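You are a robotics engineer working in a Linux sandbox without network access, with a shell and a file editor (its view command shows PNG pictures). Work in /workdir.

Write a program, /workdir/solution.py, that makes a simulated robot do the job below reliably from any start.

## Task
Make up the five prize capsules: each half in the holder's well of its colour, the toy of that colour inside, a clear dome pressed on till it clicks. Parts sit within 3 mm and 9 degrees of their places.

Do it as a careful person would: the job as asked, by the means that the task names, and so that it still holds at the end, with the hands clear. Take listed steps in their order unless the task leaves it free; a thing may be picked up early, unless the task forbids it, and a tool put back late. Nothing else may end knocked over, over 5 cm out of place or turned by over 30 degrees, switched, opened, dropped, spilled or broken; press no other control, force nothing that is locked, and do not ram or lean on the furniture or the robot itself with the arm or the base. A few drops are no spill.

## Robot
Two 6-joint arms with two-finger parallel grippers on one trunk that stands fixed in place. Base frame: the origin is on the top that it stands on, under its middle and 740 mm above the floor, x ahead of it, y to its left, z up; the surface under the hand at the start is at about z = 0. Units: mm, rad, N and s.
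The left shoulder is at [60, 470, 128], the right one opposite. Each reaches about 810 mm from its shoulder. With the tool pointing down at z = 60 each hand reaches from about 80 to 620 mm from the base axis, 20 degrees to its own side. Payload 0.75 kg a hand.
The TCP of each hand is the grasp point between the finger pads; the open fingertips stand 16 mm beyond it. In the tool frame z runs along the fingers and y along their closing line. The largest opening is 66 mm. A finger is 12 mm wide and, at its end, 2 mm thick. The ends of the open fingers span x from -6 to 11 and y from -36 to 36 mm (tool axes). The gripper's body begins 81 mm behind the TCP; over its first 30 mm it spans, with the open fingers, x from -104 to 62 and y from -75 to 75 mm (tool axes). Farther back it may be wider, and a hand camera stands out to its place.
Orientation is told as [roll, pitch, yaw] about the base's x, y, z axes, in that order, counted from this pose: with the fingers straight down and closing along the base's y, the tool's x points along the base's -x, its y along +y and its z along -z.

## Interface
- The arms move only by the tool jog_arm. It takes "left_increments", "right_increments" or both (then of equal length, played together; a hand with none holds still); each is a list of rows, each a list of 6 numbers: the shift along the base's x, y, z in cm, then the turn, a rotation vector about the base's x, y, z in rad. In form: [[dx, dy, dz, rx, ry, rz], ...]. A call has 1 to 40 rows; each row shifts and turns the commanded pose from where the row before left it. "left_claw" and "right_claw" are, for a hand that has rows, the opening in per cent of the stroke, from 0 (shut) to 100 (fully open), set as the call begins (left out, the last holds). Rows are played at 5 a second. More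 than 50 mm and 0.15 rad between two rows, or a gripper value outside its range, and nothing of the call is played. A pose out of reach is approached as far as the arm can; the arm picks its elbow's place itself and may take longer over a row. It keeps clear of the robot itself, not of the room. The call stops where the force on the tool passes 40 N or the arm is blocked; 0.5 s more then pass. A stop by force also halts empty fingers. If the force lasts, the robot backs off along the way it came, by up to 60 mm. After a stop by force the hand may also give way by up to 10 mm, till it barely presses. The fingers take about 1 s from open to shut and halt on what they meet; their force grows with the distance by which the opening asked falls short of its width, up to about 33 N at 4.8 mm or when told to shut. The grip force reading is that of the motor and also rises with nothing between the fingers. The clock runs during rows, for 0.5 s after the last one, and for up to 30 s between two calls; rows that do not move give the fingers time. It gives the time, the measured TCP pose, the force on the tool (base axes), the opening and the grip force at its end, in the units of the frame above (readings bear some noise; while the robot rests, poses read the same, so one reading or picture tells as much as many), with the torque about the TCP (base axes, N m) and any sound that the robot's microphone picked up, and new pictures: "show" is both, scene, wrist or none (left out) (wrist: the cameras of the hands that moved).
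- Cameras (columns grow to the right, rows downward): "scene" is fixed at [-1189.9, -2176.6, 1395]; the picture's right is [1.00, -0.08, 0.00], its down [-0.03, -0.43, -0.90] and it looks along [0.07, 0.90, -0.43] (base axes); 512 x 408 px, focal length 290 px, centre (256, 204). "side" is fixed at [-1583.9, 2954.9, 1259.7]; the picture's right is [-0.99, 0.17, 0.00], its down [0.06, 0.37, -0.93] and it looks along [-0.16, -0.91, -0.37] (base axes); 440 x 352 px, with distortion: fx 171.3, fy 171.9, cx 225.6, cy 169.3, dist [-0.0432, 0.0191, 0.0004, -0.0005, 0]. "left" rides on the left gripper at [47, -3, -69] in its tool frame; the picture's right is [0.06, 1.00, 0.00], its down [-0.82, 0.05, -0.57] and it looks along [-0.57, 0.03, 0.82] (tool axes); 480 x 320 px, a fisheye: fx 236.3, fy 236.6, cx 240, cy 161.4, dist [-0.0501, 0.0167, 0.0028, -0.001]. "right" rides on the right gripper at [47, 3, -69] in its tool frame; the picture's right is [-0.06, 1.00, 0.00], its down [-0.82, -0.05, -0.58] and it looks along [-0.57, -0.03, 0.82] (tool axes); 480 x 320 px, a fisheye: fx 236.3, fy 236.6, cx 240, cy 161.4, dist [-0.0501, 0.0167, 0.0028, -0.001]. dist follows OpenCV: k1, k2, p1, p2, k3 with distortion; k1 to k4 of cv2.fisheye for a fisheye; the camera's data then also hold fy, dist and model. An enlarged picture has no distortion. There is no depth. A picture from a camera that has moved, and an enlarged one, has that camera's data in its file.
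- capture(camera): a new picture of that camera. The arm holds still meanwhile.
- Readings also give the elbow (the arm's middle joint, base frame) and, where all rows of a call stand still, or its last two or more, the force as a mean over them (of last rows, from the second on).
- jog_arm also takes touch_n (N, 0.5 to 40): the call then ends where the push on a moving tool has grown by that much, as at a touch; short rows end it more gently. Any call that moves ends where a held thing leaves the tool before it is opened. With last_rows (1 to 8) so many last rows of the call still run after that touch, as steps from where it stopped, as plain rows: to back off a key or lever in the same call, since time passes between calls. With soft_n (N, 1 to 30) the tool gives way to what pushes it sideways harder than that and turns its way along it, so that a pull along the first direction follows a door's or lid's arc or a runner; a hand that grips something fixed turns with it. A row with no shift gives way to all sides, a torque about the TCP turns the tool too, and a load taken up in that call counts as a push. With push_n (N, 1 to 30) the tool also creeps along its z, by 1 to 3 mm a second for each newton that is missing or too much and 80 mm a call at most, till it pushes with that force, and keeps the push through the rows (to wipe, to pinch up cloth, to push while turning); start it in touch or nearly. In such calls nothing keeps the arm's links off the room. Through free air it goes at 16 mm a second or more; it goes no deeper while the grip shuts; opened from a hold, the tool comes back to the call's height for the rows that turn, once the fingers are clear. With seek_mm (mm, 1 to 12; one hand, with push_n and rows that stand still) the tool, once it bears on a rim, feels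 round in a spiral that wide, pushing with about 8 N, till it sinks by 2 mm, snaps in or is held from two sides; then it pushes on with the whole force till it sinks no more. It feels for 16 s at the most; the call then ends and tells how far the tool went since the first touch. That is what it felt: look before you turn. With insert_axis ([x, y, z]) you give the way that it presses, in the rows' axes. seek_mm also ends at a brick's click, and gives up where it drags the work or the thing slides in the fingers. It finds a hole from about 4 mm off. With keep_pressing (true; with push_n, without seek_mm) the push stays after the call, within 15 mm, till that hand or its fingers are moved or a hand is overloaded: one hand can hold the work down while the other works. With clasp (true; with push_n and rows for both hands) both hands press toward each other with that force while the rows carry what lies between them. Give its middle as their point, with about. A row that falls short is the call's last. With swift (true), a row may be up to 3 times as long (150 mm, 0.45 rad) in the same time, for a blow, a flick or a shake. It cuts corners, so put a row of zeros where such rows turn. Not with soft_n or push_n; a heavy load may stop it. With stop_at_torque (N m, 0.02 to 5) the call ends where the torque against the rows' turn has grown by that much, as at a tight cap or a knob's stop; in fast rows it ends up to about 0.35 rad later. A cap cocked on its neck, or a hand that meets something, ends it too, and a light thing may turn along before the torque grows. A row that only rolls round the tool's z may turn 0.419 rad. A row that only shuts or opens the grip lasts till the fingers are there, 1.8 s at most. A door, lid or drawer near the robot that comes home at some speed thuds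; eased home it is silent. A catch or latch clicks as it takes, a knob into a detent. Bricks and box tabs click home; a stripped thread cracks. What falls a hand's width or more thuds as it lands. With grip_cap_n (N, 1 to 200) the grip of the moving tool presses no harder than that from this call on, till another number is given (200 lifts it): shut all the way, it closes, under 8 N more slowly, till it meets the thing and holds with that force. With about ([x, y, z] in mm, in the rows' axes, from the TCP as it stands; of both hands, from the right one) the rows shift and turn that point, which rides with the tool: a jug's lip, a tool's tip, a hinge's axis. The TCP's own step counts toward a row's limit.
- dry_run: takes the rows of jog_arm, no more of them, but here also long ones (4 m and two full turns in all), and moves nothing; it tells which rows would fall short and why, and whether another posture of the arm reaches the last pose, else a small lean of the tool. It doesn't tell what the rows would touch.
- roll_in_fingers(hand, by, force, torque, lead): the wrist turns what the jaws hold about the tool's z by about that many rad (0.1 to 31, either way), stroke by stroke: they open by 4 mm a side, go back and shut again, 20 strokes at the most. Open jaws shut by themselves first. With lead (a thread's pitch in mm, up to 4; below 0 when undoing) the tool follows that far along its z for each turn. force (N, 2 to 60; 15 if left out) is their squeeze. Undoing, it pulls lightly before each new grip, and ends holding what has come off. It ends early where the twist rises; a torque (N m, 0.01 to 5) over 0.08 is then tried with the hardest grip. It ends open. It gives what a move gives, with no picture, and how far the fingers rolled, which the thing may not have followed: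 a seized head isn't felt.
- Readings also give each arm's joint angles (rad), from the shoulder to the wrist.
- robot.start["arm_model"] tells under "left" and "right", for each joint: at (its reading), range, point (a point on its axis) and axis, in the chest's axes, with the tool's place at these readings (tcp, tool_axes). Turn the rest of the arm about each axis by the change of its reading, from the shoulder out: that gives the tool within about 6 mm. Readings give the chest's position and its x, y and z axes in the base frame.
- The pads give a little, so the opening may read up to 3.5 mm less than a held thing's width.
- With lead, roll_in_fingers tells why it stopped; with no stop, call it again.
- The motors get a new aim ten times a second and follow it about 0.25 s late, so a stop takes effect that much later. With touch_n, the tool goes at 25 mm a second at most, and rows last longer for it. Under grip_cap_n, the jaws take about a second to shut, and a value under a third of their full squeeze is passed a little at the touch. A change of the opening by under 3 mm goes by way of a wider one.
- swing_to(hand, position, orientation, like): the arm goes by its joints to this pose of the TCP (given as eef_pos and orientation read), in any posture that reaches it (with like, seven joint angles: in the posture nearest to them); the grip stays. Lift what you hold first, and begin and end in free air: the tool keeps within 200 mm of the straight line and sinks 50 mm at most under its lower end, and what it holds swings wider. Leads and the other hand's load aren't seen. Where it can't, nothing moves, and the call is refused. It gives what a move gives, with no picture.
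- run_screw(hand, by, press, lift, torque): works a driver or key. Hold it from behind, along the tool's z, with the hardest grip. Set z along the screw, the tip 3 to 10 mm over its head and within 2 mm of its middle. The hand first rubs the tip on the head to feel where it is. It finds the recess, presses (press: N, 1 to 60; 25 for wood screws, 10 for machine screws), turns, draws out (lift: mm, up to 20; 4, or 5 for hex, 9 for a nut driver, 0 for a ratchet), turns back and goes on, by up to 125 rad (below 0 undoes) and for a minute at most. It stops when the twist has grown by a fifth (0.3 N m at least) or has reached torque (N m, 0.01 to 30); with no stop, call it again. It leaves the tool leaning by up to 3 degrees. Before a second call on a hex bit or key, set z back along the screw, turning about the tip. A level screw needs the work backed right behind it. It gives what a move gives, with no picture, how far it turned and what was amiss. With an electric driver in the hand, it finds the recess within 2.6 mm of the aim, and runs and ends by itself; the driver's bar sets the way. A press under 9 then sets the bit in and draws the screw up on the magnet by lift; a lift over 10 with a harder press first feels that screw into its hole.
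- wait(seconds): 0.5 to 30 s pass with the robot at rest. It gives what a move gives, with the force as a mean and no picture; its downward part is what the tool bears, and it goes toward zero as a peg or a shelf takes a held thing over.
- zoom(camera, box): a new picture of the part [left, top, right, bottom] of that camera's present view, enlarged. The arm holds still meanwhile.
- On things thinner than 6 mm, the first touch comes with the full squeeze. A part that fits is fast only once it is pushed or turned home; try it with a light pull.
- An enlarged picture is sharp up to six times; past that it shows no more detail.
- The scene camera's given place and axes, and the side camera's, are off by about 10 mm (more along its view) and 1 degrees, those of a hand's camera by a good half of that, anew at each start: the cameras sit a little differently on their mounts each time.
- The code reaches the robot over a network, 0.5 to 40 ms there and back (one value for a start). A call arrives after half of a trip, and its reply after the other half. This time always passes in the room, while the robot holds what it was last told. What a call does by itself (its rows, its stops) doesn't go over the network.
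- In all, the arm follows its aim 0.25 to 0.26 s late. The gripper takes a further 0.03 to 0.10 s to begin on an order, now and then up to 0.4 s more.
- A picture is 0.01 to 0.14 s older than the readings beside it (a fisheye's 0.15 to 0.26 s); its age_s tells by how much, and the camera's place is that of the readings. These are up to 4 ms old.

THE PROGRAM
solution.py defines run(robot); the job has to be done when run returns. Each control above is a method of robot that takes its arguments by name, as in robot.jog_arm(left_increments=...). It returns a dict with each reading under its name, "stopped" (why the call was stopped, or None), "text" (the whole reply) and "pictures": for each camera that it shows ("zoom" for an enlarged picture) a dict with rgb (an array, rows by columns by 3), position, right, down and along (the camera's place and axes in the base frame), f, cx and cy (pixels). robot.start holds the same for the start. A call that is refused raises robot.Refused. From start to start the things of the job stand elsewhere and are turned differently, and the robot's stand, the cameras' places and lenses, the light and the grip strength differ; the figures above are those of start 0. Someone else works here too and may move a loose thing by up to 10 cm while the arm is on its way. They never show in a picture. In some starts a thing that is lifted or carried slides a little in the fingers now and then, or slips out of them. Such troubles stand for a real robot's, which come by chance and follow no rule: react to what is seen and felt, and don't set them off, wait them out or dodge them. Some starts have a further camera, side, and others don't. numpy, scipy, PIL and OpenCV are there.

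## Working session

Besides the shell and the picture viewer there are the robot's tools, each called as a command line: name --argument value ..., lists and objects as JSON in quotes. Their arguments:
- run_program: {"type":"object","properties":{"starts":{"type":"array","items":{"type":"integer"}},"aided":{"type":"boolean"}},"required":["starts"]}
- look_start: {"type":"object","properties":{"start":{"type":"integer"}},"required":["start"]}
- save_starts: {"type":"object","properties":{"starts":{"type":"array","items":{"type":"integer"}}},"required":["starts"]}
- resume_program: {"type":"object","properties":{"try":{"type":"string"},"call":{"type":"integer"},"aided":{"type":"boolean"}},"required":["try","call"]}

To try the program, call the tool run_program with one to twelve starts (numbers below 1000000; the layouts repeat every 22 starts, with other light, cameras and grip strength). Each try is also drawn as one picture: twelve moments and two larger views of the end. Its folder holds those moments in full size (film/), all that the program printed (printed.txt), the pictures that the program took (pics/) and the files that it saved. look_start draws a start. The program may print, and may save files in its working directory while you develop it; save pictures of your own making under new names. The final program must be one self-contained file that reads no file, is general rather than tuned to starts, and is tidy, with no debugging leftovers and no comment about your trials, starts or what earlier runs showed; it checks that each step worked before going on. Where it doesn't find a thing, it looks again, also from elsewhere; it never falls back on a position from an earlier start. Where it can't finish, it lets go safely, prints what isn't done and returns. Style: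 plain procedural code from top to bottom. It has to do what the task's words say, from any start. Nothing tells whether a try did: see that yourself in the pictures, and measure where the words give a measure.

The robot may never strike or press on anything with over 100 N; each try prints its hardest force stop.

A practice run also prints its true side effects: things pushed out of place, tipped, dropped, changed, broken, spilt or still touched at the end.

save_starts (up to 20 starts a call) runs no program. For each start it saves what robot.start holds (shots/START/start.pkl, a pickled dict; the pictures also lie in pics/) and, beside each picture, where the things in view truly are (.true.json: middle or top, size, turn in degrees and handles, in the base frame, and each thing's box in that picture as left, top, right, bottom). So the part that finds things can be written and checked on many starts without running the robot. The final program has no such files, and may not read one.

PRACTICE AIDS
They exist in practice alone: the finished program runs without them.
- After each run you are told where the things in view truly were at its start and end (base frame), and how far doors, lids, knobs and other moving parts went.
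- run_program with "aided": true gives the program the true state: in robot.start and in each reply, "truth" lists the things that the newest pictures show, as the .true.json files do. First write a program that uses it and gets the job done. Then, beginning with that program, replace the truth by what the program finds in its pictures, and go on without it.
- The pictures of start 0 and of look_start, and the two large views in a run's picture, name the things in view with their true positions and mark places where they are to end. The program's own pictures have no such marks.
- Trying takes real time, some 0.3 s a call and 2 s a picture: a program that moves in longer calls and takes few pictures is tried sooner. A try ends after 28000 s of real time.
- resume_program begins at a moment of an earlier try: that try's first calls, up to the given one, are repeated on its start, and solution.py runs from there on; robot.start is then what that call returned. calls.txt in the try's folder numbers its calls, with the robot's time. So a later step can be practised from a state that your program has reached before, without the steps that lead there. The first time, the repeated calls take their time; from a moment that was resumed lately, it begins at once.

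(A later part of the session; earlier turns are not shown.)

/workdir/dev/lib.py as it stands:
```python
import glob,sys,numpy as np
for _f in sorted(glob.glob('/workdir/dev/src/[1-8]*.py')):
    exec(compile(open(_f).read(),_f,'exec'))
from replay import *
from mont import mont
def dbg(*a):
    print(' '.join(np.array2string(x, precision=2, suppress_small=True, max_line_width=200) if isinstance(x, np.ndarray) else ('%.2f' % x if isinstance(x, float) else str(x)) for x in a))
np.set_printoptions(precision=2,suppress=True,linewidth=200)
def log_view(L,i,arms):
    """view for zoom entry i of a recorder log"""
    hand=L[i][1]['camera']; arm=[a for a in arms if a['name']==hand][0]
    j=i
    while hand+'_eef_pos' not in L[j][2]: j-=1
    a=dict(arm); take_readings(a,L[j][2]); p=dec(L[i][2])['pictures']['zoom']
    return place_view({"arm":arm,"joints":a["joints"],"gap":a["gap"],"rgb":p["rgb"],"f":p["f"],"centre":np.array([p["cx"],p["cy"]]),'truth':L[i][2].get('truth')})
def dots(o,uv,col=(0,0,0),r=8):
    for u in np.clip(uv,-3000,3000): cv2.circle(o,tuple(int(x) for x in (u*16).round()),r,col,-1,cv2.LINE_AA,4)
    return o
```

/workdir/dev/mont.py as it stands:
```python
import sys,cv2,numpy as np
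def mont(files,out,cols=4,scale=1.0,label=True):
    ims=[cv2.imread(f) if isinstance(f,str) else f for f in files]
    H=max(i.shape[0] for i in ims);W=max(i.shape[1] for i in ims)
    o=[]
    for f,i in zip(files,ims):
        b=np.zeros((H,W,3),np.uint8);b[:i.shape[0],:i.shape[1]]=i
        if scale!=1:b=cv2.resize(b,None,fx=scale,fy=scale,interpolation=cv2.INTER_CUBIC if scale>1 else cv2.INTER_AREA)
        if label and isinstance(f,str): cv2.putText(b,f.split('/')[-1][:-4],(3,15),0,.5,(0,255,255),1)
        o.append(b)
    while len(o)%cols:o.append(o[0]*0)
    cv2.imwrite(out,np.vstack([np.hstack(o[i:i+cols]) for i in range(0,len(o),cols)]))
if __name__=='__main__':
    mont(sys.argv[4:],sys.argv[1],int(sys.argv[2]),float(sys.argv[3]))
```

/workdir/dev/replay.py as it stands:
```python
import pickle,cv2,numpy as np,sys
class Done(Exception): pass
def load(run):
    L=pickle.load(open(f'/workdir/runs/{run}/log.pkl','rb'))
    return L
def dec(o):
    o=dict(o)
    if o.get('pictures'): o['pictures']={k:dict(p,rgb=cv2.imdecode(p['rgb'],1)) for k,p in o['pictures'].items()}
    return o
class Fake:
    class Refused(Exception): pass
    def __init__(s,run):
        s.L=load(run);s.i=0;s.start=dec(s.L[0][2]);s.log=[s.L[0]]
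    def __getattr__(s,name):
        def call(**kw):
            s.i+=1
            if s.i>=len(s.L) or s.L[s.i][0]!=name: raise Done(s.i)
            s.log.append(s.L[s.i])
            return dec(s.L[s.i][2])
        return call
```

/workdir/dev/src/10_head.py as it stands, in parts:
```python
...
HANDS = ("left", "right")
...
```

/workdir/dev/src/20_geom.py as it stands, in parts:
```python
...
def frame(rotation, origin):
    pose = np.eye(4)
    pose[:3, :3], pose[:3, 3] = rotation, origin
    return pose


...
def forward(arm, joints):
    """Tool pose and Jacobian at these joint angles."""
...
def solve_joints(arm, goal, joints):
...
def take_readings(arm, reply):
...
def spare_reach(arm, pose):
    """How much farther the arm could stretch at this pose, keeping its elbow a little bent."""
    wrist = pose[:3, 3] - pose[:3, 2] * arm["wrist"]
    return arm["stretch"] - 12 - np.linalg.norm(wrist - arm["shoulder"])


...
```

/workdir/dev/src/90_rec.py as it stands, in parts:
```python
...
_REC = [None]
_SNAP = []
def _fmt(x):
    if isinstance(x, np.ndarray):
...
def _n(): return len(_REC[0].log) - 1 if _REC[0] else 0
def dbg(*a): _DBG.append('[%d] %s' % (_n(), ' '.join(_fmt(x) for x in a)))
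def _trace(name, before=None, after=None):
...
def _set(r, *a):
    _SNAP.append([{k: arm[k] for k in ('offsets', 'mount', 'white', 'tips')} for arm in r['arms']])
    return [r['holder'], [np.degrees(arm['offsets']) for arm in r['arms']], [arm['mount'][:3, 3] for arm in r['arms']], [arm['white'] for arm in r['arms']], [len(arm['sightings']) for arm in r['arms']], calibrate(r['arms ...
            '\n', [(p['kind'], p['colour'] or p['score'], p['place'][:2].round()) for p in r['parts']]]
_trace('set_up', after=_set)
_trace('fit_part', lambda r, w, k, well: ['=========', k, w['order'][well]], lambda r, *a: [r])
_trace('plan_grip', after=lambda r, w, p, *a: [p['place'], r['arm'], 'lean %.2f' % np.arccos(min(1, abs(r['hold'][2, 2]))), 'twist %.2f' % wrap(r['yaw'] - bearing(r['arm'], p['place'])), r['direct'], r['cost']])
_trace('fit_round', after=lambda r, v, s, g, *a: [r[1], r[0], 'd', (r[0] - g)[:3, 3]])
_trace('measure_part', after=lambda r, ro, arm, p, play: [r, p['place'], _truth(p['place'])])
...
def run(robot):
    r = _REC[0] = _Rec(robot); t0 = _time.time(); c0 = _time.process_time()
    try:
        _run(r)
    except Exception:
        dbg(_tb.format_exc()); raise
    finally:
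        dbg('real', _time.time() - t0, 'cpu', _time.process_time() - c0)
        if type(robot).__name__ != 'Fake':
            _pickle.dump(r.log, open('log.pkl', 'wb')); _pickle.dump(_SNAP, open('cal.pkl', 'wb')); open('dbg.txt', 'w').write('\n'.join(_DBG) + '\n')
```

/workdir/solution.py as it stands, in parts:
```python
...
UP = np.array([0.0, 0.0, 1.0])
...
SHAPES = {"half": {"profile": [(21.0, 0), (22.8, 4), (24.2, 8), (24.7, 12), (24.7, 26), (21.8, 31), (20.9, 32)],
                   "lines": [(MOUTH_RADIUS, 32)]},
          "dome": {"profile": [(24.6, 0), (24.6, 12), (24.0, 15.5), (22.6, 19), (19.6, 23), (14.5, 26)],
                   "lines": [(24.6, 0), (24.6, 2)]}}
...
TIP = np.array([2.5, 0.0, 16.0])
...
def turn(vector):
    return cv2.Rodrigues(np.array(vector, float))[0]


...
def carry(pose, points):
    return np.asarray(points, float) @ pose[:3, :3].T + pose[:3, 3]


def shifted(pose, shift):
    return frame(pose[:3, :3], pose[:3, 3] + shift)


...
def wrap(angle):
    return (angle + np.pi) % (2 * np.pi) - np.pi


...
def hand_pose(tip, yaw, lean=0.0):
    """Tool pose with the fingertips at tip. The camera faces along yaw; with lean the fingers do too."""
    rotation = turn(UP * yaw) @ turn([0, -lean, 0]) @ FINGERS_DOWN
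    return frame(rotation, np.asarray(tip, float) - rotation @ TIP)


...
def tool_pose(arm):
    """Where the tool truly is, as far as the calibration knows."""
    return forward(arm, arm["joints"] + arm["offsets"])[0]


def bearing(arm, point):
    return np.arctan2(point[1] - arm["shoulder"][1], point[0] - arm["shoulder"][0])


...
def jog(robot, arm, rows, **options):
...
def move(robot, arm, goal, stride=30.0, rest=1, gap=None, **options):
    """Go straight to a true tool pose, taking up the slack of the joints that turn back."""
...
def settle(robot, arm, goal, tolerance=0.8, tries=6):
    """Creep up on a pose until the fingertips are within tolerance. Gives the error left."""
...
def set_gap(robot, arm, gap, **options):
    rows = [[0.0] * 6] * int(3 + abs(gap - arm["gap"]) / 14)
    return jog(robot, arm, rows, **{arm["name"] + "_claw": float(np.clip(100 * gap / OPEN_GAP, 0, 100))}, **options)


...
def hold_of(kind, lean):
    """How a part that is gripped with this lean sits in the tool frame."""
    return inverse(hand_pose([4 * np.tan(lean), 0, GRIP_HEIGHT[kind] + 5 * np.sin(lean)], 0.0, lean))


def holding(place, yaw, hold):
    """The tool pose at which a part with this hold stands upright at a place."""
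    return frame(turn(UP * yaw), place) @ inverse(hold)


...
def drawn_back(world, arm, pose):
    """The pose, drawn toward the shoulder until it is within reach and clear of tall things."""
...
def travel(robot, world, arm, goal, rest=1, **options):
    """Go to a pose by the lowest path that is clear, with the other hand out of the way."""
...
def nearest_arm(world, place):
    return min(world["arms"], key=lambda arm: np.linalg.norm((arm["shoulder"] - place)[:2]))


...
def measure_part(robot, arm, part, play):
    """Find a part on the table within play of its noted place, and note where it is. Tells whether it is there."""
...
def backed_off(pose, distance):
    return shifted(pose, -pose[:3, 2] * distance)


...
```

```bash
cd /workdir/dev && cat > mkres.py <<'E'
"""python3 mkres.py RUN CALL [experiment.py] : build a solution.py that resumes with the world saved at that call"""
import sys,pickle,zlib,base64,glob,os,numpy as np
run,call=sys.argv[1],int(sys.argv[2])
W=pickle.load(open(f'/workdir/runs/{run}/states.pkl','rb'))[call]
if isinstance(W,bytes): W=pickle.loads(zlib.decompress(W))
W['tall']=[(s,d.astype(np.float16)) for s,d in W['tall']]
src=''.join(open(f).read() for f in sorted(glob.glob('/workdir/dev/src/[1-8]*.py')))
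src+='''

import pickle as _p, zlib as _z, base64 as _b
def set_up(robot, arms):
    w=_p.loads(_z.decompress(_b.b64decode(%r)))
    w['tall']=[(s,d.astype(np.float32)) for s,d in w['tall']]
    for a,b in zip(arms,w['arms']): a.update(b)
    w['arms']=arms
    for k,v in (('rejected',[]),): w.setdefault(k,v)
    return w
_make_arm=make_arm
def make_arm(start,hand): return {}
''' % base64.b64encode(zlib.compress(pickle.dumps(W)))
if len(sys.argv)>3: src+=open(sys.argv[3]).read()
src+=open('/workdir/dev/src/90_rec.py').read()
open('/workdir/solution.py','w').write(src); print(len(src))
E
python3 - <<'E'
s=open('/workdir/dev/src/90_rec.py').read()
s=s.replace("_trace('fit_part', lambda r, w, k, well: ['=========', k, w['order'][well]], lambda r, *a: [r])",
"""_STATES, _FITS = {}, []
def _fp(r, w, k, well):
    _STATES[_n()] = __import__('zlib').compress(_pickle.dumps(w), 1)
    return ['=========', k, w['order'][well], 't=%.0f' % _REC[0].log[-1][2].get('time', 0)]
_trace('fit_part', _fp, lambda r, *a: [r])
def _fr(r, v, s, g, play, axes=np.eye(3)):
    _FITS.append((_n(), 'half' if s is SHAPES['half'] else 'dome', g, play, axes, r))
    return [r[1], r[0], 'd', (r[0] - g)[:3, 3]]""")
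s=s.replace("_trace('fit_round', after=lambda r, v, s, g, *a: [r[1], r[0], 'd', (r[0] - g)[:3, 3]])","_trace('fit_round', after=_fr)")
s=s.replace("_pickle.dump(_SNAP, open('cal.pkl', 'wb'))","_pickle.dump(_STATES, open('states.pkl', 'wb')); _pickle.dump(_FITS, open('fits.pkl', 'wb'))")
s=s.replace("    _SNAP.append([{k: arm[k] for k in ('offsets', 'mount', 'white', 'tips')} for arm in r['arms']])\n","").replace("_SNAP = []\n","")
open('/workdir/dev/src/90_rec.py','w').write(s)
E
cat > x2.py <<'E'
def run(robot):
    arms=[{},{}]; world=set_up(robot,arms)
    def T(name): return [t for t in robot.log[-1][2]['truth'] if t['name']=='toy '+name][0]
    for colour,name in (('pink','pig'),('yellow','duck'),('green','frog'),('red','car')):
        part=[p for p in world['parts'] if p['kind']=='toy' and p['colour']==colour][0]
        arm=nearest_arm(world,part['place'])
        look=backed_off(holding(part['place'],bearing(arm,part['place']),hold_of('toy',0)),65)
        look=shifted(look,(part['place']-(look@arm['mount'])[:3,3])*[1,1,0])
        travel(robot,world,arm,drawn_back(world,arm,look),rest=3,gap=40.)
        dbg(measure_part(robot,arm,part,12.)); t=T(name); off=(part['place']-t['centre'])*[1,1,0]; dbg(name,'off',off)
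        first=True
        for dx,h,force,extra,drop in ((0,5.5,15,4.5,12),(0,5.5,5,4.5,12),(2,5.5,15,4.5,12),(-2,5.5,15,4.5,12),(0,8,15,2.2,9),(0,8,6,2.2,9),(0,8,15,9,9),(0,10,15,2.2,6))[:8 if name!='car' else 5]:
            t=T(name); ty=np.radians(t['yaw']); place=np.array(t['centre'])*[1,1,0]+off
            yaw=ty+np.pi*(abs(wrap(ty-bearing(arm,place)))>np.pi/2)
            g=hand_pose(place+turn(UP*ty)@[dx,0,h],yaw)
            if first: travel(robot,world,arm,shifted(g,UP*25),gap=36.); first=False
            move(robot,arm,shifted(g,UP*8),stride=7.,gap=36.); move(robot,arm,g,stride=5.); settle(robot,arm,g,1.0,2)
            tip=carry(tool_pose(arm),TIP)
            set_gap(robot,arm,0.,grip_cap_n=force); gap=arm['gap']
            move(robot,arm,shifted(g,UP*(drop+1)),stride=5.,rest=2); a=T(name)
            set_gap(robot,arm,gap+extra); jog(robot,arm,[[0.]*6]*2); b=T(name)
            dbg(name,(dx,h,force,extra,drop),'tip',(tip-place)@turn(UP*ty),'gap',gap,arm['gap'],'held z',a['centre'][2]-b['centre'][2],'tilt',a['tilt'],b['tilt'],'shift',(np.array(b['centre'])-a['centre'])@turn(UP*ty)*[1,1,0],'dyaw',b['yaw']-a['yaw'])
            if b['tilt']>10: break
        move(robot,arm,shifted(tool_pose(arm),UP*60),gap=40.)
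E
python3 mkres.py 008_start22 243 x2.py
```

```text
163465
```

resume_program --try "008_start22" --call 243 --aided true

```text
start 22: the program ran to its end; ended at 530 s after 147 calls; force stops 0; side effects: none; picture: runs/009_start22/film.png
truly, at the start (base frame, mm): capsule holder middle [317.0, 51.0, 14.0], turned -91.0 degrees; capsule half middle [414.0, -278.0, 16.0], turned -11.0 degrees; toy car middle [476.0, 255.0, 9.0], turned -117.0 degrees; capsule half middle [442.0, -43.0, 16.0], turned 50.0 degrees; toy duck middle [259.0, -158.0, 11.0], turned 98.0 degrees; capsule half middle [490.0, 66.0, 16.0], turned -153.0 degrees; toy frog middle [409.0, 38.0, 9.0], turned -46.0 degrees; capsule half middle [300.0, 426.0, 16.0], turned -7.0 degrees; toy die middle [527.0, 149.0, 10.0], turned 111.0 degrees; capsule half middle [225.0, 303.0, 16.0], turned -10.0 degrees; toy pig middle [280.0, -208.0, 10.0], turned 96.0 degrees; capsule dome middle [319.0, -293.0, 13.0], turned 67.0 degrees; capsule dome middle [531.0, -104.0, 13.0], turned 146.0 degrees; capsule dome middle [495.0, -186.0, 13.0], turned -22.0 degrees; capsule dome middle [438.0, 458.0, 13.0], turned -170.0 degrees; capsule dome middle [474.0, 316.0, 13.0], turned -80.0 degrees
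truly, at the end (base frame, mm): capsule holder middle [317.0, 51.0, 14.0], turned -91.0 degrees; capsule half middle [320.0, 183.0, 28.0], turned 62.0 degrees; toy car middle [486.0, 256.0, 9.0], turned -117.0 degrees; capsule half middle [318.0, 117.0, 28.0], turned 68.0 degrees; toy duck middle [281.0, -192.0, 7.0], turned 14.0 degrees; capsule half middle [317.0, 51.0, 28.0], turned -169.0 degrees; toy frog middle [396.0, 57.0, 9.0], turned -49.0 degrees; capsule half middle [316.0, -14.0, 28.0], turned -58.0 degrees; toy die middle [527.0, 149.0, 10.0], turned 111.0 degrees; capsule half middle [314.0, -81.0, 28.0], turned -29.0 degrees; toy pig middle [266.0, -256.0, 7.0], turned -99.0 degrees; capsule dome middle [319.0, -293.0, 13.0], turned 67.0 degrees; capsule dome middle [531.0, -104.0, 13.0], turned 146.0 degrees; capsule dome middle [495.0, -186.0, 13.0], turned -22.0 degrees; capsule dome middle [438.0, 458.0, 13.0], turned -170.0 degrees; capsule dome middle [474.0, 316.0, 13.0], turned -80.0 degrees
```

```bash
cd /workdir && cut -c1-220 runs/009_start22/dbg.txt
```

```text
[0] set_up -> P[322.8,47.6,0.]tilt0.0 ([-3.1,-0.7,0.2,7.9,-1.1,0.1] [-0.2,-0.1,-0.,-0.7,-0.7,2.4]) ([50.7,-6.5,-65.2] [52.6,4.4,-79.]) ([116.5,114.5,114.5] [139.5,121.5,112.5]) (7 7)  
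 ((toy green [416.,41.]) (dome 0.04 [165.,390.]) (dome 0.12 [444.,459.]) (toy blue [532.,146.]) (toy red [479.,254.]) (dome 0.11 [480.,315.]) (dome 0.12 [534.,-108.]) (toy pink [284.,-210.]) (toy yellow [264.,-161.]) (do
[4] measure_part -> True [283.8,-209.7,0.] (( pig [280.,-208.,10.] 96.00 0))
[4] True
[4] pig off [3.8,-1.7,-0.]
[12] pig (0 5.50 15 4.50 12) tip [-0.3,-0.2,4.8] gap 15.20 20.00 held z 18.00 tilt 0 93 shift [-48.4,18.2,-0.] dyaw -196.00
[15] measure_part -> True [263.2,-160.7,0.] ((duck [259.,-158.,11.] 98.00 0))
[15] True
[15] duck off [4.2,-2.7,-0.]
[23] duck (0 5.50 15 4.50 12) tip [-0.3,0.1,4.4] gap 16.60 21.10 held z 14.00 tilt 0 0 shift [-1.8,1.3,-0.] dyaw -10.00
[30] duck (0 5.50 5 4.50 12) tip [-0.4,-0.1,4.7] gap 17.00 21.10 held z 12.00 tilt 0 4 shift [-2.8,-5.1,-0.] dyaw -5.00
[38] duck (2 5.50 15 4.50 12) tip [3.5,-1.,6.2] gap 17.00 21.80 held z 15.00 tilt 0 118 shift [-20.8,-22.3,-0.] dyaw -70.00
[43] measure_part -> True [413.9,38.1,0.] ((frog [409.,38.,9.] -46.00 0))
[43] True
[43] frog off [4.9,0.1,-0.]
[52] frog (0 5.50 15 4.50 12) tip [0.3,-0.3,4.] gap 20.70 24.80 held z 8.00 tilt 1 0 shift [0.,0.,-0.] dyaw 0.00
[60] frog (0 5.50 5 4.50 12) tip [0.2,-0.4,7.7] gap 19.20 23.30 held z 5.00 tilt 1 0 shift [2.1,0.7,-0.] dyaw -1.00
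[68] frog (2 5.50 15 4.50 12) tip [1.4,-0.1,3.2] gap 21.10 25.90 held z 10.00 tilt 1 0 shift [-4.2,-0.1,-0.] dyaw -5.00
[76] frog (-2 5.50 15 4.50 12) tip [0.7,0.9,5.8] gap 20.40 25.20 held z 7.00 tilt 1 0 shift [0.,0.,-0.] dyaw 3.00
[83] frog (0 8 15 2.20 9) tip [-0.3,0.3,8.1] gap 18.50 20.70 held z 5.00 tilt 1 0 shift [0.7,-0.7,-0.] dyaw 0.00
[91] frog (0 8 6 2.20 9) tip [0.6,-0.8,9.] gap 18.10 20.00 held z 4.00 tilt 1 0 shift [0.1,-1.4,-0.] dyaw 1.00
[98] frog (0 8 15 9 9) tip [-0.,0.2,8.6] gap 18.10 27.00 held z 5.00 tilt 1 0 shift [-3.5,-0.9,-0.] dyaw -2.00
[105] frog (0 10 15 2.20 6) tip [0.6,-0.1,11.3] gap 15.90 17.80 held z 3.00 tilt 1 0 shift [-0.1,1.4,-0.] dyaw 1.00
[108] measure_part -> True [481.2,253.9,0.] (( car [476.,255.,9.] -117.00 0))
[108] True
[108] car off [5.2,-1.1,-0.]
[117] car (0 5.50 15 4.50 12) tip [-0.3,-0.4,4.6] gap 15.20 20.00 held z 9.00 tilt 0 0 shift [-0.5,3.1,-0.] dyaw -1.00
[125] car (0 5.50 5 4.50 12) tip [-3.2,-1.4,4.3] gap 15.50 19.60 held z 13.00 tilt 1 0 shift [0.,0.,-0.] dyaw 0.00
[131] car (2 5.50 15 4.50 12) tip [1.5,0.4,5.1] gap 15.20 20.00 held z 13.00 tilt 0 0 shift [0.9,0.5,-0.] dyaw 0.00
[138] car (-2 5.50 15 4.50 12) tip [-2.4,-0.6,4.2] gap 15.20 19.20 held z 10.00 tilt 0 0 shift [0.9,0.5,-0.] dyaw 1.00
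[146] car (0 8 15 2.20 9) tip [0.3,-0.5,6.8] gap 15.20 17.80 held z 10.00 tilt 0 0 shift [-9.,2.2,-0.] dyaw 0.00
[147] real 160.95 cpu 1.35
```

```bash
cd /workdir/dev && cat > x2.py <<'E'
def run(robot):
    arms=[{},{}]; world=set_up(robot,arms)
    def T(name): return [t for t in robot.log[-1][2]['truth'] if t['name']=='toy '+name][0]
    for colour,name in (('pink','pig'),('yellow','duck'),('green','frog'),('red','car'),('blue','die')):
        part=[p for p in world['parts'] if p['kind']=='toy' and p['colour']==colour][0]
        arm=nearest_arm(world,part['place'])
        look=backed_off(holding(part['place'],bearing(arm,part['place']),hold_of('toy',0)),65)
        look=shifted(look,(part['place']-(look@arm['mount'])[:3,3])*[1,1,0])
        travel(robot,world,arm,drawn_back(world,arm,look),rest=3,gap=40.)
        dbg(measure_part(robot,arm,part,12.)); t=T(name); off=(part['place']-t['centre'])*[1,1,0]; dbg(name,'off',off); z0=t['centre'][2]
        first=True
        H={'pig':10,'duck':7.5,'frog':9,'car':12,'die':13}[name]
        for h,force,ease in [(H,8,1.0)]*4+[(H,3,0)]*3+[(H,15,0)]*3:
            t=T(name); ty=np.radians(t['yaw']); place=np.array(t['centre'])*[1,1,0]+off
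            yaw=ty+np.pi*(abs(wrap(ty-bearing(arm,place)))>np.pi/2)
            g=hand_pose(place+turn(UP*ty)@[0,0,h],yaw)
            if first: travel(robot,world,arm,shifted(g,UP*25),gap=36.); first=False
            move(robot,arm,shifted(g,UP*6),stride=7.,gap=36.); move(robot,arm,g,stride=5.); settle(robot,arm,g,0.8,3)
            tip=carry(tool_pose(arm),TIP)
            set_gap(robot,arm,0.,grip_cap_n=force); gap=arm['gap']; f=robot.log[-1][2][arm['name']+'_grip_force']
            d=[d for d in np.arange(0,25,.25) if np.hypot(gap/2+1.2+2.6+.38*d,5+.4*d)<18.5][-1]; drop=max(1,44-d-16-tip[2])
            move(robot,arm,shifted(g,UP*(drop+3)),stride=5.); settle(robot,arm,shifted(g,UP*drop),0.8,2); a=T(name); g2=0
            if ease: jog(robot,arm,[[0.]*6]*2,grip_cap_n=ease); g2=arm['gap']; a2=T(name)
            else: a2=a
            set_gap(robot,arm,gap+2.4); jog(robot,arm,[[0.]*6]*2); b=T(name)
            dbg(name,(h,force,ease),'tip',(tip-place)@turn(UP*ty),'gap',gap,g2,arm['gap'],f,'drop',drop,a['centre'][2]-z0,a2['centre'][2]-z0,'tilt',a['tilt'],a2['tilt'],b['tilt'],'shift',((np.array(b['centre'])-a['centre'])@turn(UP*ty))[:2],'dyaw',b['yaw']-a['yaw'])
            if b['tilt']>10: break
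        move(robot,arm,shifted(tool_pose(arm),UP*60),gap=40.)
E
python3 mkres.py 008_start22 243 x2.py
```

```text
163775
```

resume_program --try "008_start22" --call 243 --aided true

```text
start 22: the program ran to its end; ended at 869 s after 419 calls; force stops 0; side effects: none; picture: runs/010_start22/film.png
truly, at the start (base frame, mm): capsule holder middle [317.0, 51.0, 14.0], turned -91.0 degrees; capsule half middle [414.0, -278.0, 16.0], turned -11.0 degrees; toy car middle [476.0, 255.0, 9.0], turned -117.0 degrees; capsule half middle [442.0, -43.0, 16.0], turned 50.0 degrees; toy duck middle [259.0, -158.0, 11.0], turned 98.0 degrees; capsule half middle [490.0, 66.0, 16.0], turned -153.0 degrees; toy frog middle [409.0, 38.0, 9.0], turned -46.0 degrees; capsule half middle [300.0, 426.0, 16.0], turned -7.0 degrees; toy die middle [527.0, 149.0, 10.0], turned 111.0 degrees; capsule half middle [225.0, 303.0, 16.0], turned -10.0 degrees; toy pig middle [280.0, -208.0, 10.0], turned 96.0 degrees; capsule dome middle [319.0, -293.0, 13.0], turned 67.0 degrees; capsule dome middle [531.0, -104.0, 13.0], turned 146.0 degrees; capsule dome middle [495.0, -186.0, 13.0], turned -22.0 degrees; capsule dome middle [438.0, 458.0, 13.0], turned -170.0 degrees; capsule dome middle [474.0, 316.0, 13.0], turned -80.0 degrees
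truly, at the end (base frame, mm): capsule holder middle [317.0, 51.0, 14.0], turned -91.0 degrees; capsule half middle [320.0, 183.0, 28.0], turned 62.0 degrees; toy car middle [476.0, 258.0, 9.0], turned -113.0 degrees; capsule half middle [318.0, 117.0, 28.0], turned 68.0 degrees; toy duck middle [270.0, -148.0, 7.0], turned 154.0 degrees; capsule half middle [317.0, 51.0, 28.0], turned -169.0 degrees; toy frog middle [410.0, -2.0, 9.0], turned -51.0 degrees; capsule half middle [316.0, -14.0, 28.0], turned -58.0 degrees; toy die middle [528.0, 126.0, 10.0], turned 126.0 degrees; capsule half middle [314.0, -81.0, 28.0], turned -29.0 degrees; toy pig middle [279.0, -237.0, 12.0], turned 85.0 degrees; capsule dome middle [319.0, -293.0, 13.0], turned 67.0 degrees; capsule dome middle [531.0, -104.0, 13.0], turned 146.0 degrees; capsule dome middle [495.0, -186.0, 13.0], turned -22.0 degrees; capsule dome middle [438.0, 458.0, 13.0], turned -170.0 degrees; capsule dome middle [474.0, 316.0, 13.0], turned -80.0 degrees
```

```bash
cd /workdir && cut -c1-220 runs/010_start22/dbg.txt | tail -n +3 | grep -v -e measure_part -e True
```

```text
[4] pig off [3.6,-1.8,-0.]
[15] pig (10 8 1.00) tip [-0.5,0.2,9.4] gap 15.20 15.50 18.50 7.60 drop 7.12 7.00 7.00 tilt 0 0 0 shift [-8.1,-0.2] dyaw -1.00
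[27] pig (10 8 1.00) tip [-0.7,1.2,9.4] gap 15.20 15.50 18.10 7.20 drop 7.14 7.00 7.00 tilt 0 0 0 shift [-2.1,-0.8] dyaw -6.00
[36] pig (10 8 1.00) tip [-0.2,0.6,10.3] gap 15.20 15.50 17.00 7.20 drop 6.23 6.00 6.00 tilt 0 1 0 shift [2.,1.1] dyaw -2.00
[47] pig (10 8 1.00) tip [-0.2,0.7,9.9] gap 15.50 15.50 18.10 7.80 drop 6.90 6.00 6.00 tilt 0 1 0 shift [-2.,-0.1] dyaw -2.00
[56] pig (10 3 0) tip [0.1,0.5,9.2] gap 15.50 0 17.80 4.30 drop 7.50 9.00 9.00 tilt 0 0 71 shift [-16.,-0.4] dyaw 0.00
[59] duck off [4.,-2.5,-0.]
[72] duck (7.50 8 1.00) tip [0.6,1.,7.3] gap 17.00 17.40 19.20 6.10 drop 10.69 13.00 12.00 tilt 1 1 0 shift [-2.7,2.4] dyaw -2.00
[84] duck (7.50 8 1.00) tip [0.6,-0.8,7.7] gap 17.00 17.00 18.50 7.70 drop 10.28 11.00 11.00 tilt 2 2 0 shift [-1.1,-0.9] dyaw -1.00
[94] duck (7.50 8 1.00) tip [0.3,-0.3,8.2] gap 16.30 16.30 18.50 5.50 drop 9.29 9.00 10.00 tilt 1 1 0 shift [0.,0.] dyaw 0.00
[104] duck (7.50 8 1.00) tip [-0.1,0.6,6.5] gap 17.00 17.40 19.60 7.50 drop 11.50 13.00 13.00 tilt 2 2 118 shift [15.,-15.1] dyaw 60.00
[109] frog off [4.6,-0.1,-0.]
[121] frog (9 8 1.00) tip [0.5,0.2,8.6] gap 17.80 18.10 20.00 8.00 drop 10.13 10.00 10.00 tilt 1 1 0 shift [0.,-2.8] dyaw -2.00
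[133] frog (9 8 1.00) tip [-2.4,-0.6,6.3] gap 20.00 20.00 22.90 6.70 drop 14.24 19.00 18.00 tilt 1 2 0 shift [5.9,-5.5] dyaw 6.00
[144] frog (9 8 1.00) tip [0.1,0.3,8.5] gap 18.90 18.90 20.70 8.20 drop 11.04 14.00 15.00 tilt 1 2 0 shift [6.1,-4.] dyaw -2.00
[156] frog (9 8 1.00) tip [-0.7,-0.8,8.8] gap 18.10 18.10 20.40 7.80 drop 10.18 13.00 13.00 tilt 1 1 0 shift [4.6,-10.8] dyaw 1.00
[167] frog (9 3 0) tip [-2.,0.2,7.5] gap 20.40 0 23.30 4.30 drop 13.51 19.00 19.00 tilt 0 0 0 shift [-2.8,0.1] dyaw -1.00
[178] frog (9 3 0) tip [-2.1,1.3,4.9] gap 18.10 0 20.70 3.90 drop 14.12 14.00 14.00 tilt 1 1 0 shift [-0.7,-0.7] dyaw 0.00
[187] frog (9 3 0) tip [-1.5,0.2,3.9] gap 21.80 0 23.70 2.10 drop 18.40 26.00 26.00 tilt 0 0 0 shift [4.1,-3.] dyaw -12.00
[196] frog (9 15 0) tip [0.1,-0.1,7.8] gap 18.50 0 20.70 16.60 drop 11.40 13.00 13.00 tilt 1 1 0 shift [0.,0.] dyaw 0.00
[204] frog (9 15 0) tip [-0.1,-0.6,8.1] gap 18.10 0 20.40 16.40 drop 10.89 13.00 13.00 tilt 1 1 0 shift [0.3,-5.] dyaw 5.00
[212] frog (9 15 0) tip [0.7,-0.1,9.4] gap 21.10 0 24.10 12.70 drop 12.11 17.00 17.00 tilt 1 1 0 shift [0.,0.] dyaw 0.00
[215] car off [5.2,-1.1,-0.]
[227] car (12 8 1.00) tip [-0.3,-0.2,11.3] gap 14.40 14.80 17.40 7.50 drop 4.70 4.00 4.00 tilt 0 0 0 shift [-0.9,-0.5] dyaw 5.00
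[235] car (12 8 1.00) tip [-0.4,-0.1,11.5] gap 14.40 14.80 16.60 7.60 drop 4.47 5.00 6.00 tilt 0 0 0 shift [2.1,2.9] dyaw -5.00
[245] car (12 8 1.00) tip [-0.1,-0.6,11.4] gap 14.80 15.20 16.60 7.80 drop 4.84 6.00 6.00 tilt 0 0 0 shift [-2.3,-2.2] dyaw -1.00
[255] car (12 8 1.00) tip [-0.1,0.6,11.5] gap 14.40 14.80 16.30 7.50 drop 4.47 5.00 7.00 tilt 0 0 0 shift [0.,2.2] dyaw -2.00
[265] car (12 3 0) tip [0.2,0.2,11.2] gap 14.40 0 16.30 4.10 drop 4.84 6.00 6.00 tilt 0 0 0 shift [0.,0.] dyaw 0.00
[272] car (12 3 0) tip [-0.5,0.3,11.6] gap 14.80 0 17.80 4.10 drop 4.61 6.00 6.00 tilt 0 0 0 shift [-1.4,0.4] dyaw 1.00
[279] car (12 3 0) tip [-0.1,-0.3,12.1] gap 14.80 0 16.60 3.20 drop 4.17 5.00 5.00 tilt 1 1 0 shift [0.4,1.3] dyaw -2.00
[290] car (12 15 0) tip [-0.8,-2.1,9.5] gap 14.80 0 17.00 16.50 drop 6.74 7.00 7.00 tilt 1 1 0 shift [0.1,-2.2] dyaw -3.00
[299] car (12 15 0) tip [-0.3,-0.4,10.8] gap 14.10 0 16.60 16.50 drop 5.00 7.00 7.00 tilt 0 0 0 shift [-1.7,-1.] dyaw 7.00
[310] car (12 15 0) tip [0.8,-0.4,12.8] gap 13.30 0 15.50 12.70 drop 2.22 1.00 1.00 tilt 0 0 0 shift [-1.3,0.5] dyaw 0.00
[313] die off [7.5,-2.7,-0.]
[325] die (13 8 1.00) tip [-0.5,-0.2,12.2] gap 18.50 18.90 20.70 9.00 drop 7.05 12.00 13.00 tilt 0 0 0 shift [-9.,4.5] dyaw -2.00
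[333] die (13 8 1.00) tip [0.4,0.4,12.1] gap 18.50 18.90 21.10 9.10 drop 7.14 11.00 11.00 tilt 1 1 0 shift [1.9,-0.7] dyaw 1.00
[343] die (13 8 1.00) tip [-0.6,-0.8,13.8] gap 18.50 18.90 20.70 8.90 drop 5.49 3.00 4.00 tilt 0 0 0 shift [0.6,-1.3] dyaw 0.00
[355] die (13 8 1.00) tip [0.2,0.2,10.7] gap 18.50 18.90 21.50 8.90 drop 8.51 7.00 10.00 tilt 1 1 0 shift [-4.8,4.1] dyaw -4.00
[366] die (13 3 0) tip [0.4,0.4,10.6] gap 18.90 0 21.80 3.70 drop 8.89 7.00 7.00 tilt 0 0 0 shift [-0.7,-1.9] dyaw -1.00
[377] die (13 3 0) tip [1.4,1.1,9.3] gap 18.90 0 21.10 4.60 drop 10.21 16.00 16.00 tilt 1 1 0 shift [-8.2,-2.4] dyaw 14.00
[388] die (13 3 0) tip [7.7,2.7,16.2] gap 18.90 0 20.70 4.50 drop 3.32 0.00 0.00 tilt 0 0 0 shift [0.,0.] dyaw 1.00
[396] die (13 15 0) tip [-0.4,0.1,14.2] gap 18.10 0 20.70 13.00 drop 4.82 0.00 0.00 tilt 1 1 0 shift [0.2,-1.4] dyaw 1.00
[407] die (13 15 0) tip [0.4,0.8,12.1] gap 18.10 0 20.70 13.10 drop 6.88 7.00 7.00 tilt 0 0 0 shift [0.,0.] dyaw 1.00
[418] die (13 15 0) tip [1.8,0.8,8.4] gap 18.10 0 20.40 12.00 drop 10.57 7.00 7.00 tilt 0 0 0 shift [1.4,0.1] dyaw -4.00
[419] real 397.72 cpu 2.93
```

```bash
cd /workdir/dev && cat > t16.py <<'E'
exec(open('lib.py').read())
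import pickle
def series(run,hand,arms):
    L=load(run); arm=dict([a for a in arms if a['name']==hand][0]); take_readings(arm,L[0][2])
    cmd=forward(arm,arm['joints'])[0]; qc=arm['joints'].copy(); out=[]
    for i,(n,kw,o) in enumerate(L):
        if n=='jog_arm' and hand+'_increments' in kw:
            rows=[]
            for r in kw[hand+'_increments']:
                cmd=frame(turn(r[3:])@cmd[:3,:3],cmd[:3,3]+np.array(r[:3])*10); qc=solve_joints(arm,cmd,qc); rows.append(qc.copy())
            q0=arm['joints']; take_readings(arm,o)
            out.append((i,np.array(rows),q0,arm['joints'].copy(),o['stopped'],forward(arm,arm['joints'])[0][:3,3],cmd[:3,3].copy()))
    return out
if __name__=='__main__':
    arms=pickle.load(open('../runs/008_start22/states.pkl','rb'))[64]['arms']
    S=series('010_start22','left',arms)
    np.set_printoptions(precision=1)
    for k in range(1,len(S)):
        i,rows,q0,q1,st,p,c=S[k]
        if 357<=i<=392: print(i,len(rows),'dcmd',(rows[-1]-S[k-1][1][-1])*1e3,'dq',(q1-q0)*1e3,'lag',(rows[-1]-q1)*1e3,p)
E
python3 t16.py
```

```text
357 2 dcmd [  0.3   6.7  14.6  -1.8 -14.1  -5.3] dq [  0.2   7.5  -1.6  -2.9  -0.9 -13.5] lag [ 12.9  53.4 -23.1 -32.1  -5.4   5.3] [532.  130.8  25.1]
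358 2 dcmd [  0.1 -24.7   9.7   1.   -9.4   8.6] dq [  0.2  -3.2  12.5   0.1 -12.8   1.8] lag [ 12.7  31.9 -26.  -31.2  -2.   12.1] [532.1 130.5  23.2]
359 2 dcmd [ -0.2  23.1 -20.3   1.2  10.4   5.3] dq [ 0.5 -0.   0.4 -0.2 -1.9  8.7] lag [ 12.   55.  -46.7 -29.8  10.3   8.8] [532.2 130.1  23.1]
360 2 dcmd [ -0.7   1.3 -10.5   1.2   8.5  -2.9] dq [ 0.4  1.5 -2.9 -1.1  3.  -0. ] lag [ 10.9  54.8 -54.3 -27.4  15.8   5.9] [532.1 130.2  23.1]
361 5 dcmd [0. 0. 0. 0. 0. 0.] dq [-0.4 -0.6 -4.2  0.4  2.8  1.1] lag [ 11.4  55.4 -50.1 -27.8  13.    4.9] [532.5 130.1  24.7]
362 4 dcmd [ -0.6  -1.  -40.2   1.9  40.9  -4.8] dq [  0.7   5.2 -42.3   1.8  43.2  -2.8] lag [ 10.   49.1 -48.  -27.7  10.8   2.9] [531.6 129.8  34.3]
363 2 dcmd [ -4.4 -24.2  32.8   0.1 -21.5   0.2] dq [-2.2  0.  -0.1 -0.1 -0.3 -2.2] lag [  7.8  24.9 -15.1 -27.5 -10.4   5.3] [532.4 130.8  34.3]
364 2 dcmd [  6.4  -6.2  12.    0.2 -11.8   1.6] dq [  2.8  -4.6  17.5   0.8 -16.8   4.9] lag [ 11.4  23.3 -20.6 -28.1  -5.4   2. ] [531.6 129.2  31.7]
365 3 dcmd [0. 0. 0. 0. 0. 0.] dq [ -0.5  -3.2  11.8   1.2 -10.2   0.9] lag [ 11.9  26.5 -32.4 -29.2   4.8   1.1] [531.6 129.3  30. ]
366 2 dcmd [0. 0. 0. 0. 0. 0.] dq [ 0.7 -1.6  1.9 -1.6 -1.4  0.7] lag [ 11.2  28.1 -34.2 -27.6   6.1   0.4] [531.6 129.2  30.4]
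367 2 dcmd [ -7.2  49.8 -70.2   0.   34.5  -7.4] dq [ -2.6  16.7 -54.9   1.5  30.1  -7.1] lag [  6.6  61.2 -49.6 -29.1  10.5   0.1] [534.9 128.1  37. ]
368 4 dcmd [ -0.1  10.6  30.6  -1.4 -25.3   1.7] dq [ -2.7   2.2  37.3   1.6 -29.8   2. ] lag [  9.2  69.6 -56.3 -32.2  14.9  -0.3] [534.3 130.2  24.5]
369 2 dcmd [  6.4   6.3 -17.6  -3.2   8.9  -1.1] dq [  3.8  10.  -11.7  -5.2   9.   -0.4] lag [ 11.8  65.9 -62.2 -30.2  14.8  -1.1] [533.3 129.5  22.3]
370 2 dcmd [ -6.3 -25.8   7.7   1.7 -12.7   0.7] dq [-2.1  0.5 -5.7 -1.5 -8.5 -1.8] lag [  7.6  39.6 -48.9 -27.   10.6   1.5] [536.4 129.   23.7]
371 2 dcmd [ 6.4 -6.  17.9  3.7  7.1  1.4] dq [-0.5 -5.2 16.8  7.8  1.5  0.6] lag [ 14.5  38.9 -47.8 -31.2  16.1   2.3] [533.1 130.   21.6]
372 5 dcmd [0. 0. 0. 0. 0. 0.] dq [ 2.2  1.5 -6.3 -1.9 10.8 -1. ] lag [ 12.3  37.4 -41.5 -29.3   5.3   3.4] [531.8 129.9  22.7]
373 5 dcmd [ -0.8  25.7 -66.2  -2.5  44.3  -0. ] dq [ -0.    4.  -47.2  -1.4  34.5   4.6] lag [ 11.5  59.1 -60.4 -30.3  15.1  -1.2] [533.6 128.8  34.5]
374 2 dcmd [ -6.3 -26.9  30.6  -1.1 -18.5  -1.3] dq [ -4.3  -9.3  33.9  -0.  -25.1  -1.8] lag [  9.5  41.5 -63.7 -31.4  21.7  -0.7] [534.5 131.3  29.8]
375 3 dcmd [  6.3  25.2 -37.7  -1.   23.9  -2.3] dq [  2.7   8.5 -48.5  -2.2  36.2  -1.8] lag [ 13.1  58.2 -52.9 -30.1   9.4  -1.2] [534.9 129.5  39.4]
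376 3 dcmd [0. 0. 0. 0. 0. 0.] dq [ 0.6 -0.2  2.4  0.  -2.2 -0.1] lag [ 12.5  58.4 -55.3 -30.1  11.6  -1.1] [534.7 129.2  38.8]
377 2 dcmd [0. 0. 0. 0. 0. 0.] dq [ 0.5 -0.8 -1.4 -0.7 -2.1 -0.5] lag [ 12.   59.2 -53.9 -29.4  13.6  -0.6] [535.2 128.6  39.7]
378 4 dcmd [   0.8  149.4 -277.6    8.   133.9  259.6] dq [   6.   120.6 -243.9   -5.8  100.4  265.2] lag [  6.7  88.  -87.6 -15.6  47.2  -6.1] [541.9 119.8  41. ]
379 5 dcmd [ -6.6 -22.1  84.7  12.3 -48.1  21.5] dq [ -4.2 -21.  108.6  12.  -52.2  19. ] lag [   4.3   86.9 -111.4  -15.3   51.3   -3.6] [537.9 123.4  21. ]
380 2 dcmd [  6.7 -90.2 143.8  -5.  -75.7 -17. ] dq [  1.4 -68.8 149.    0.  -73.9 -11.5] lag [   9.6   65.4 -116.6  -20.4   49.5   -9. ] [532.9 126.5  17.3]
381 4 dcmd [  -0.4  125.4 -235.1   -1.4  119.8    5.7] dq [   2.6   78.4 -163.1   -4.6   78.9   10.2] lag [   6.5  112.4 -188.7  -17.2   90.4  -13.5] [537.4 121.9  19.6]
382 3 dcmd [  -5.8 -136.7  232.2    0.8 -117.6   -9.4] dq [ -3.8 -90.8 150.1   2.1 -70.3 -11.2] lag [   4.6   66.5 -106.5  -18.4   43.1  -11.6] [535.3 126.1  28.5]
383 5 dcmd [0. 0. 0. 0. 0. 0.] dq [ -1.    0.6 -10.8   2.3   3.5  -1.5] lag [  5.6  65.9 -95.7 -20.8  39.6 -10.1] [536.4 125.4  31.3]
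384 3 dcmd [   7.3   81.1 -148.8   -1.6   83.4    5.8] dq [   4.4   77.7 -194.2   -2.6   95.     3. ] lag [  8.4  69.3 -50.3 -19.8  28.1  -7.3] [540.9 118.8  43.2]
385 4 dcmd [-6.4 14.9 -4.9 -1.4  6.9 -6.3] dq [-0.8 37.5 -9.5 -2.  18.5 -5.7] lag [  2.9  46.7 -45.7 -19.3  16.5  -7.9] [536.9 123.   23.9]
386 3 dcmd [  -1.9   94.2 -164.4    3.4   81.8   11. ] dq [  -2.8 -101.2  201.2    2.5 -104.3   28.8] lag [   3.8  242.1 -411.2  -18.4  202.6  -25.8] [534.2 127.   23.9]
387 3 dcmd [0. 0. 0. 0. 0. 0.] dq [-1.1  1.   9.2  3.4 -3.3  4.8] lag [   4.9  241.  -420.4  -21.8  206.   -30.6] [533.2 127.8  20.5]
388 2 dcmd [0. 0. 0. 0. 0. 0.] dq [ 0.  -0.   0.3  0.  -0.3  0. ] lag [   4.9  241.  -420.8  -21.8  206.3  -30.6] [533.2 127.8  20.4]
389 3 dcmd [ 11.5 -45.2  55.5  -2.5 -28.3  32.3] dq [  9.6  19.  -75.9  -6.8  36.6  19.5] lag [   6.8  176.8 -289.3  -17.5  141.4  -17.9] [534.6 121.1  31.9]
390 3 dcmd [  -6.4 -163.9  368.9    6.7 -193.7   29.9] dq [-2.9 10.5 -2.9  1.7 -5.8  2.2] lag [  3.3   2.4  82.5 -12.5 -46.5   9.8] [535.9 121.8  26.5]
391 5 dcmd [ 0. -0.  0.  0. -0.  0.] dq [ -2.1  -2.7  19.1  -2.9 -12.9   2.4] lag [  5.5   5.1  63.4  -9.6 -33.6   7.4] [536.5 123.7  22.5]
392 4 dcmd [   1.8  119.9 -277.8   -0.6  152.4  -19.9] dq [ -0.   17.1 -58.    2.1  39.7  -1.3] lag [   7.3  107.9 -156.4  -12.4   79.1  -11.2] [536.8 122.8  29.6]
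```

```bash
cd /workdir/dev && cat > t17.py <<'E'
exec(open('t16.py').read().split("if __name__")[0])
arms=pickle.load(open('../runs/008_start22/states.pkl','rb'))[64]['arms']; a=arms[0]
print(a['stretch'],a['wrist'],a['shoulder'])
for z in (3,30,45,80):
  for lean in (0,.14,.28,.42):
    print(z,lean,[int(spare_reach(a,hand_pose([60+d,470,z],0,lean))) for d in range(480,700,20)])
L=load('008_start22'); print([o['stopped'] for n,k,o in L if o.get('stopped')][:2]); print(L[725][2]['text'])
R=[]
for run in ('008_start22','010_start22','009_start22'):
  for hand,arm in zip(HANDS,arms):
    S=series(run,hand,arms)
    for k in range(1,len(S)):
        i,rows,q0,q1,st,p,c=S[k]
        if np.abs(c-S[k-1][6]).max()<1e-6 and np.abs(S[k-1][6]-S[k-2][6]).max()>1e-6 and not S[k-1][4] and load.__name__ and len(rows)<5:
            R.append((spare_reach(arm,forward(arm,q1+arm['offsets'])[0]),np.linalg.norm(p-S[k-1][5]),abs(q1-q0)[2]*1e3))
R=np.array(R)
for lo,hi in ((-20,0),(0,10),(10,20),(20,35),(35,60),(60,100),(100,400)):
    m=(R[:,0]>lo)&(R[:,0]<=hi); print(lo,hi,m.sum(),np.median(R[m,1:],0),R[m,1:].max(0) if m.any() else '')
E
python3 t17.py 2>&1 | cut -c1-900
```

```text
605.837057282683 199.7190526714965 [ 59.8 469.9 128. ]
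3 0 [102, 83, 63, 43, 23, 4, -15, -35, -55, -75, -94]
3 0.14 [132, 112, 93, 73, 53, 34, 14, -5, -25, -44, -64]
3 0.28 [162, 143, 123, 103, 84, 64, 44, 24, 4, -14, -34]
3 0.42 [192, 172, 153, 133, 113, 93, 74, 54, 34, 14, -5]
30 0 [96, 77, 58, 38, 18, 0, -20, -39, -59, -79, -98]
30 0.14 [126, 107, 87, 68, 48, 29, 9, -9, -29, -49, -68]
30 0.28 [156, 137, 117, 98, 78, 59, 39, 20, 0, -19, -38]
30 0.42 [186, 167, 147, 128, 108, 89, 69, 50, 30, 10, -9]
45 0 [93, 73, 54, 35, 15, -3, -23, -42, -62, -82, -101]
45 0.14 [122, 103, 84, 64, 45, 25, 6, -13, -32, -52, -71]
45 0.28 [152, 133, 114, 94, 75, 56, 36, 17, -2, -21, -41]
45 0.42 [182, 163, 144, 124, 105, 86, 66, 47, 27, 7, -11]
80 0 [82, 63, 44, 25, 6, -12, -31, -51, -70, -89, -109]
80 0.14 [111, 92, 74, 55, 36, 16, -2, -21, -40, -60, -79]
80 0.28 [141, 122, 103, 85, 66, 46, 27, 8, -10, -30, -49]
80 0.42 [171, 153, 134, 115, 96, 77, 57, 38, 19, 0, -19]
["stopped in row 11 (right hand): the force on the tool changed by as much as was asked; the commanded pose now lies on the row's line, as far along as the tool got", 'stopped in row 3 (left hand): the force on the tool passed its limit at 42 N (the readings are from after the stop); the commanded pose is now the measured one']
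time: 955.5
left_eef_pos: [252.0, 486.0, 262.7]
left_orientation: [0.178, 0.054, -0.056]
left_wrist_force: [-0.6, 0.8, -0.4]
left_moment: [-0.02, -0.03, 0.0]
left_finger_gap: 32.6
left_grip_force: 0.1
left_joint angles: [0.098, -0.513, 0.0, 1.95, -0.178, 1.765, 0.009]
left_elbow: [-34.9, 479.0, 419.0]
right_eef_pos: [314.5, -86.7, 55.7]
right_orientation: [0.011, -0.042, 1.019]
right_wrist_force: [-0.1, 0.0, 0.7]
right_moment: [0.12, -0.13, 0.06]
right_finger_gap: 47.4
right_grip_force: 12.6
right_joint angles: [0.979, 0.424, 0.0, 1.566, 0.014, 1.112, -0.047]
right_elbow: [158.8, -323.0, 377.1]
right joints allow a turn about the tool's z of: [2.967, -2.967]
chest position: [-0.2, -0.1, 128.0]
chest axes: [[1.0, 0.0, 0.0], [0.0, 1.0, 0.0], [0.0, 0.0, 1.0]]
heard: snap
stops so far: 5, the hardest at 42 N
stopped in row 8 (right hand): the force on the tool changed by as much as was asked; the commanded pose now lies on the row's line, as far along as the tool got
-20 0 13 [2.01 9.22] [ 8.7  35.03]
0 10 5 [0.57 7.21] [ 4.95 21.1 ]
10 20 3 [0.3 1.3] [1.07 2.04]
20 35 9 [2.24 2.31] [ 5.45 14.42]
35 60 3 [2.55 3.84] [2.96 6.9 ]
60 100 6 [0.45 0.51] [0.99 2.75]
100 400 42 [1.13 0.9 ] [4.23 8.84]
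```

```bash
cd /workdir/dev && cat > x2.py <<'E'
def run(robot):
    arms=[{},{}]; world=set_up(robot,arms)
    def T(name): return [t for t in robot.log[-1][2]['truth'] if t['name']=='toy '+name][0]
    def tipz(arm): return carry(tool_pose(arm),TIP)[2]
    for colour,name,to in (('pink','pig',None),('yellow','duck',None),('green','frog',[210,300,0]),('red','car',None),('blue','die',[300,380,0])):
        part=[p for p in world['parts'] if p['kind']=='toy' and p['colour']==colour][0]
        arm=nearest_arm(world,part['place'])
        for rep in range(2 if to else 1):
            look=backed_off(holding(part['place'],bearing(arm,part['place']),hold_of('toy',0)),65)
            look=shifted(look,(part['place']-(look@arm['mount'])[:3,3])*[1,1,0])
            travel(robot,world,arm,drawn_back(world,arm,look),rest=3,gap=40.)
            dbg(measure_part(robot,arm,part,12.)); t=T(name); off=(part['place']-t['centre'])*[1,1,0]; z0=t['centre'][2]
            if to and rep==0:
                ty=np.radians(t['yaw']); yaw=ty+np.pi*(abs(wrap(ty-bearing(arm,part['place'])))>np.pi/2)
                g=hand_pose(part['place']+UP*5,yaw); travel(robot,world,arm,shifted(g,UP*25),gap=40.); move(robot,arm,g,stride=5.,rest=3); settle(robot,arm,g,1.5,1)
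                set_gap(robot,arm,0.,grip_cap_n=10.); z=tipz(arm); move(robot,arm,shifted(g,UP*70),stride=10.)
                g=hand_pose(np.array(to)+UP*z,yaw); move(robot,arm,shifted(g,UP*70)); move(robot,arm,shifted(g,UP*8),stride=10.); move(robot,arm,shifted(g,-UP*2),stride=3.); set_gap(robot,arm,40.)
                part['place']=np.array(to,float); move(robot,arm,shifted(g,UP*40),stride=10.)
        first=True
        for dx,h in {'pig':[(0,12),(0,14),(0,15.5),(0,17),(-2,14),(2,14)],'duck':[(0,9.5),(0,11),(0,13),(0,15),(3,13),(3,15),(3,17),(5,15)],'frog':[(0,10),(0,11.5),(0,13),(0,14.5),(2,13)],'car':[(0,12),(0,13.5),(0,15),(0,16.5)],'die':[(0,13),(0,14.5),(0,16),(0,17.5)]}[name]:
            t=T(name); ty=np.radians(t['yaw']); place=np.array(t['centre'])*[1,1,0]+off
            yaw=ty+np.pi*(abs(wrap(ty-bearing(arm,place)))>np.pi/2)
            g=hand_pose(place+turn(UP*ty)@[dx,0,0],yaw)
            if first:
                travel(robot,world,arm,shifted(g,UP*28),gap=36.); first=False
                move(robot,arm,shifted(g,UP*6),stride=7.); move(robot,arm,shifted(g,-UP*5),stride=3.,rest=2); zt=tipz(arm); f1=robot.log[-1][2][arm['name']+'_wrist_force']
                move(robot,arm,shifted(g,-UP*4),stride=3.,rest=2); dbg(name,'table',zt,tipz(arm),f1,robot.log[-1][2][arm['name']+'_wrist_force'],'flip',abs(wrap(yaw-ty))>1)
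            g=shifted(g,UP*(zt+h)); move(robot,arm,g,stride=5.,gap=36.); settle(robot,arm,g,0.7,3)
            tip=carry(tool_pose(arm),TIP)-UP*zt
            set_gap(robot,arm,0.,grip_cap_n=10.); gap=arm['gap']; c=T(name); z1=tipz(arm)
            move(robot,arm,shifted(g,UP*9),stride=5.,rest=2); a=T(name); z2=tipz(arm)
            if gap>5: move(robot,arm,shifted(g,-UP*.5),stride=3.)
            set_gap(robot,arm,gap+8); b=T(name)
            dbg(name,(dx,h),'tip',(tip-place)@turn(UP*ty),'gap',gap,'rose',z2-z1,a['centre'][2]-z0,'tilt',c['tilt'],a['tilt'],b['tilt'],'dyaw',a['yaw']-t['yaw'],'shift',((np.array(a['centre'])-t['centre'])@turn(UP*ty))[:2])
            if b['tilt']>10: break
        move(robot,arm,shifted(tool_pose(arm),UP*60),gap=40.)
E
python3 mkres.py 008_start22 243 x2.py
```

```text
164800
```

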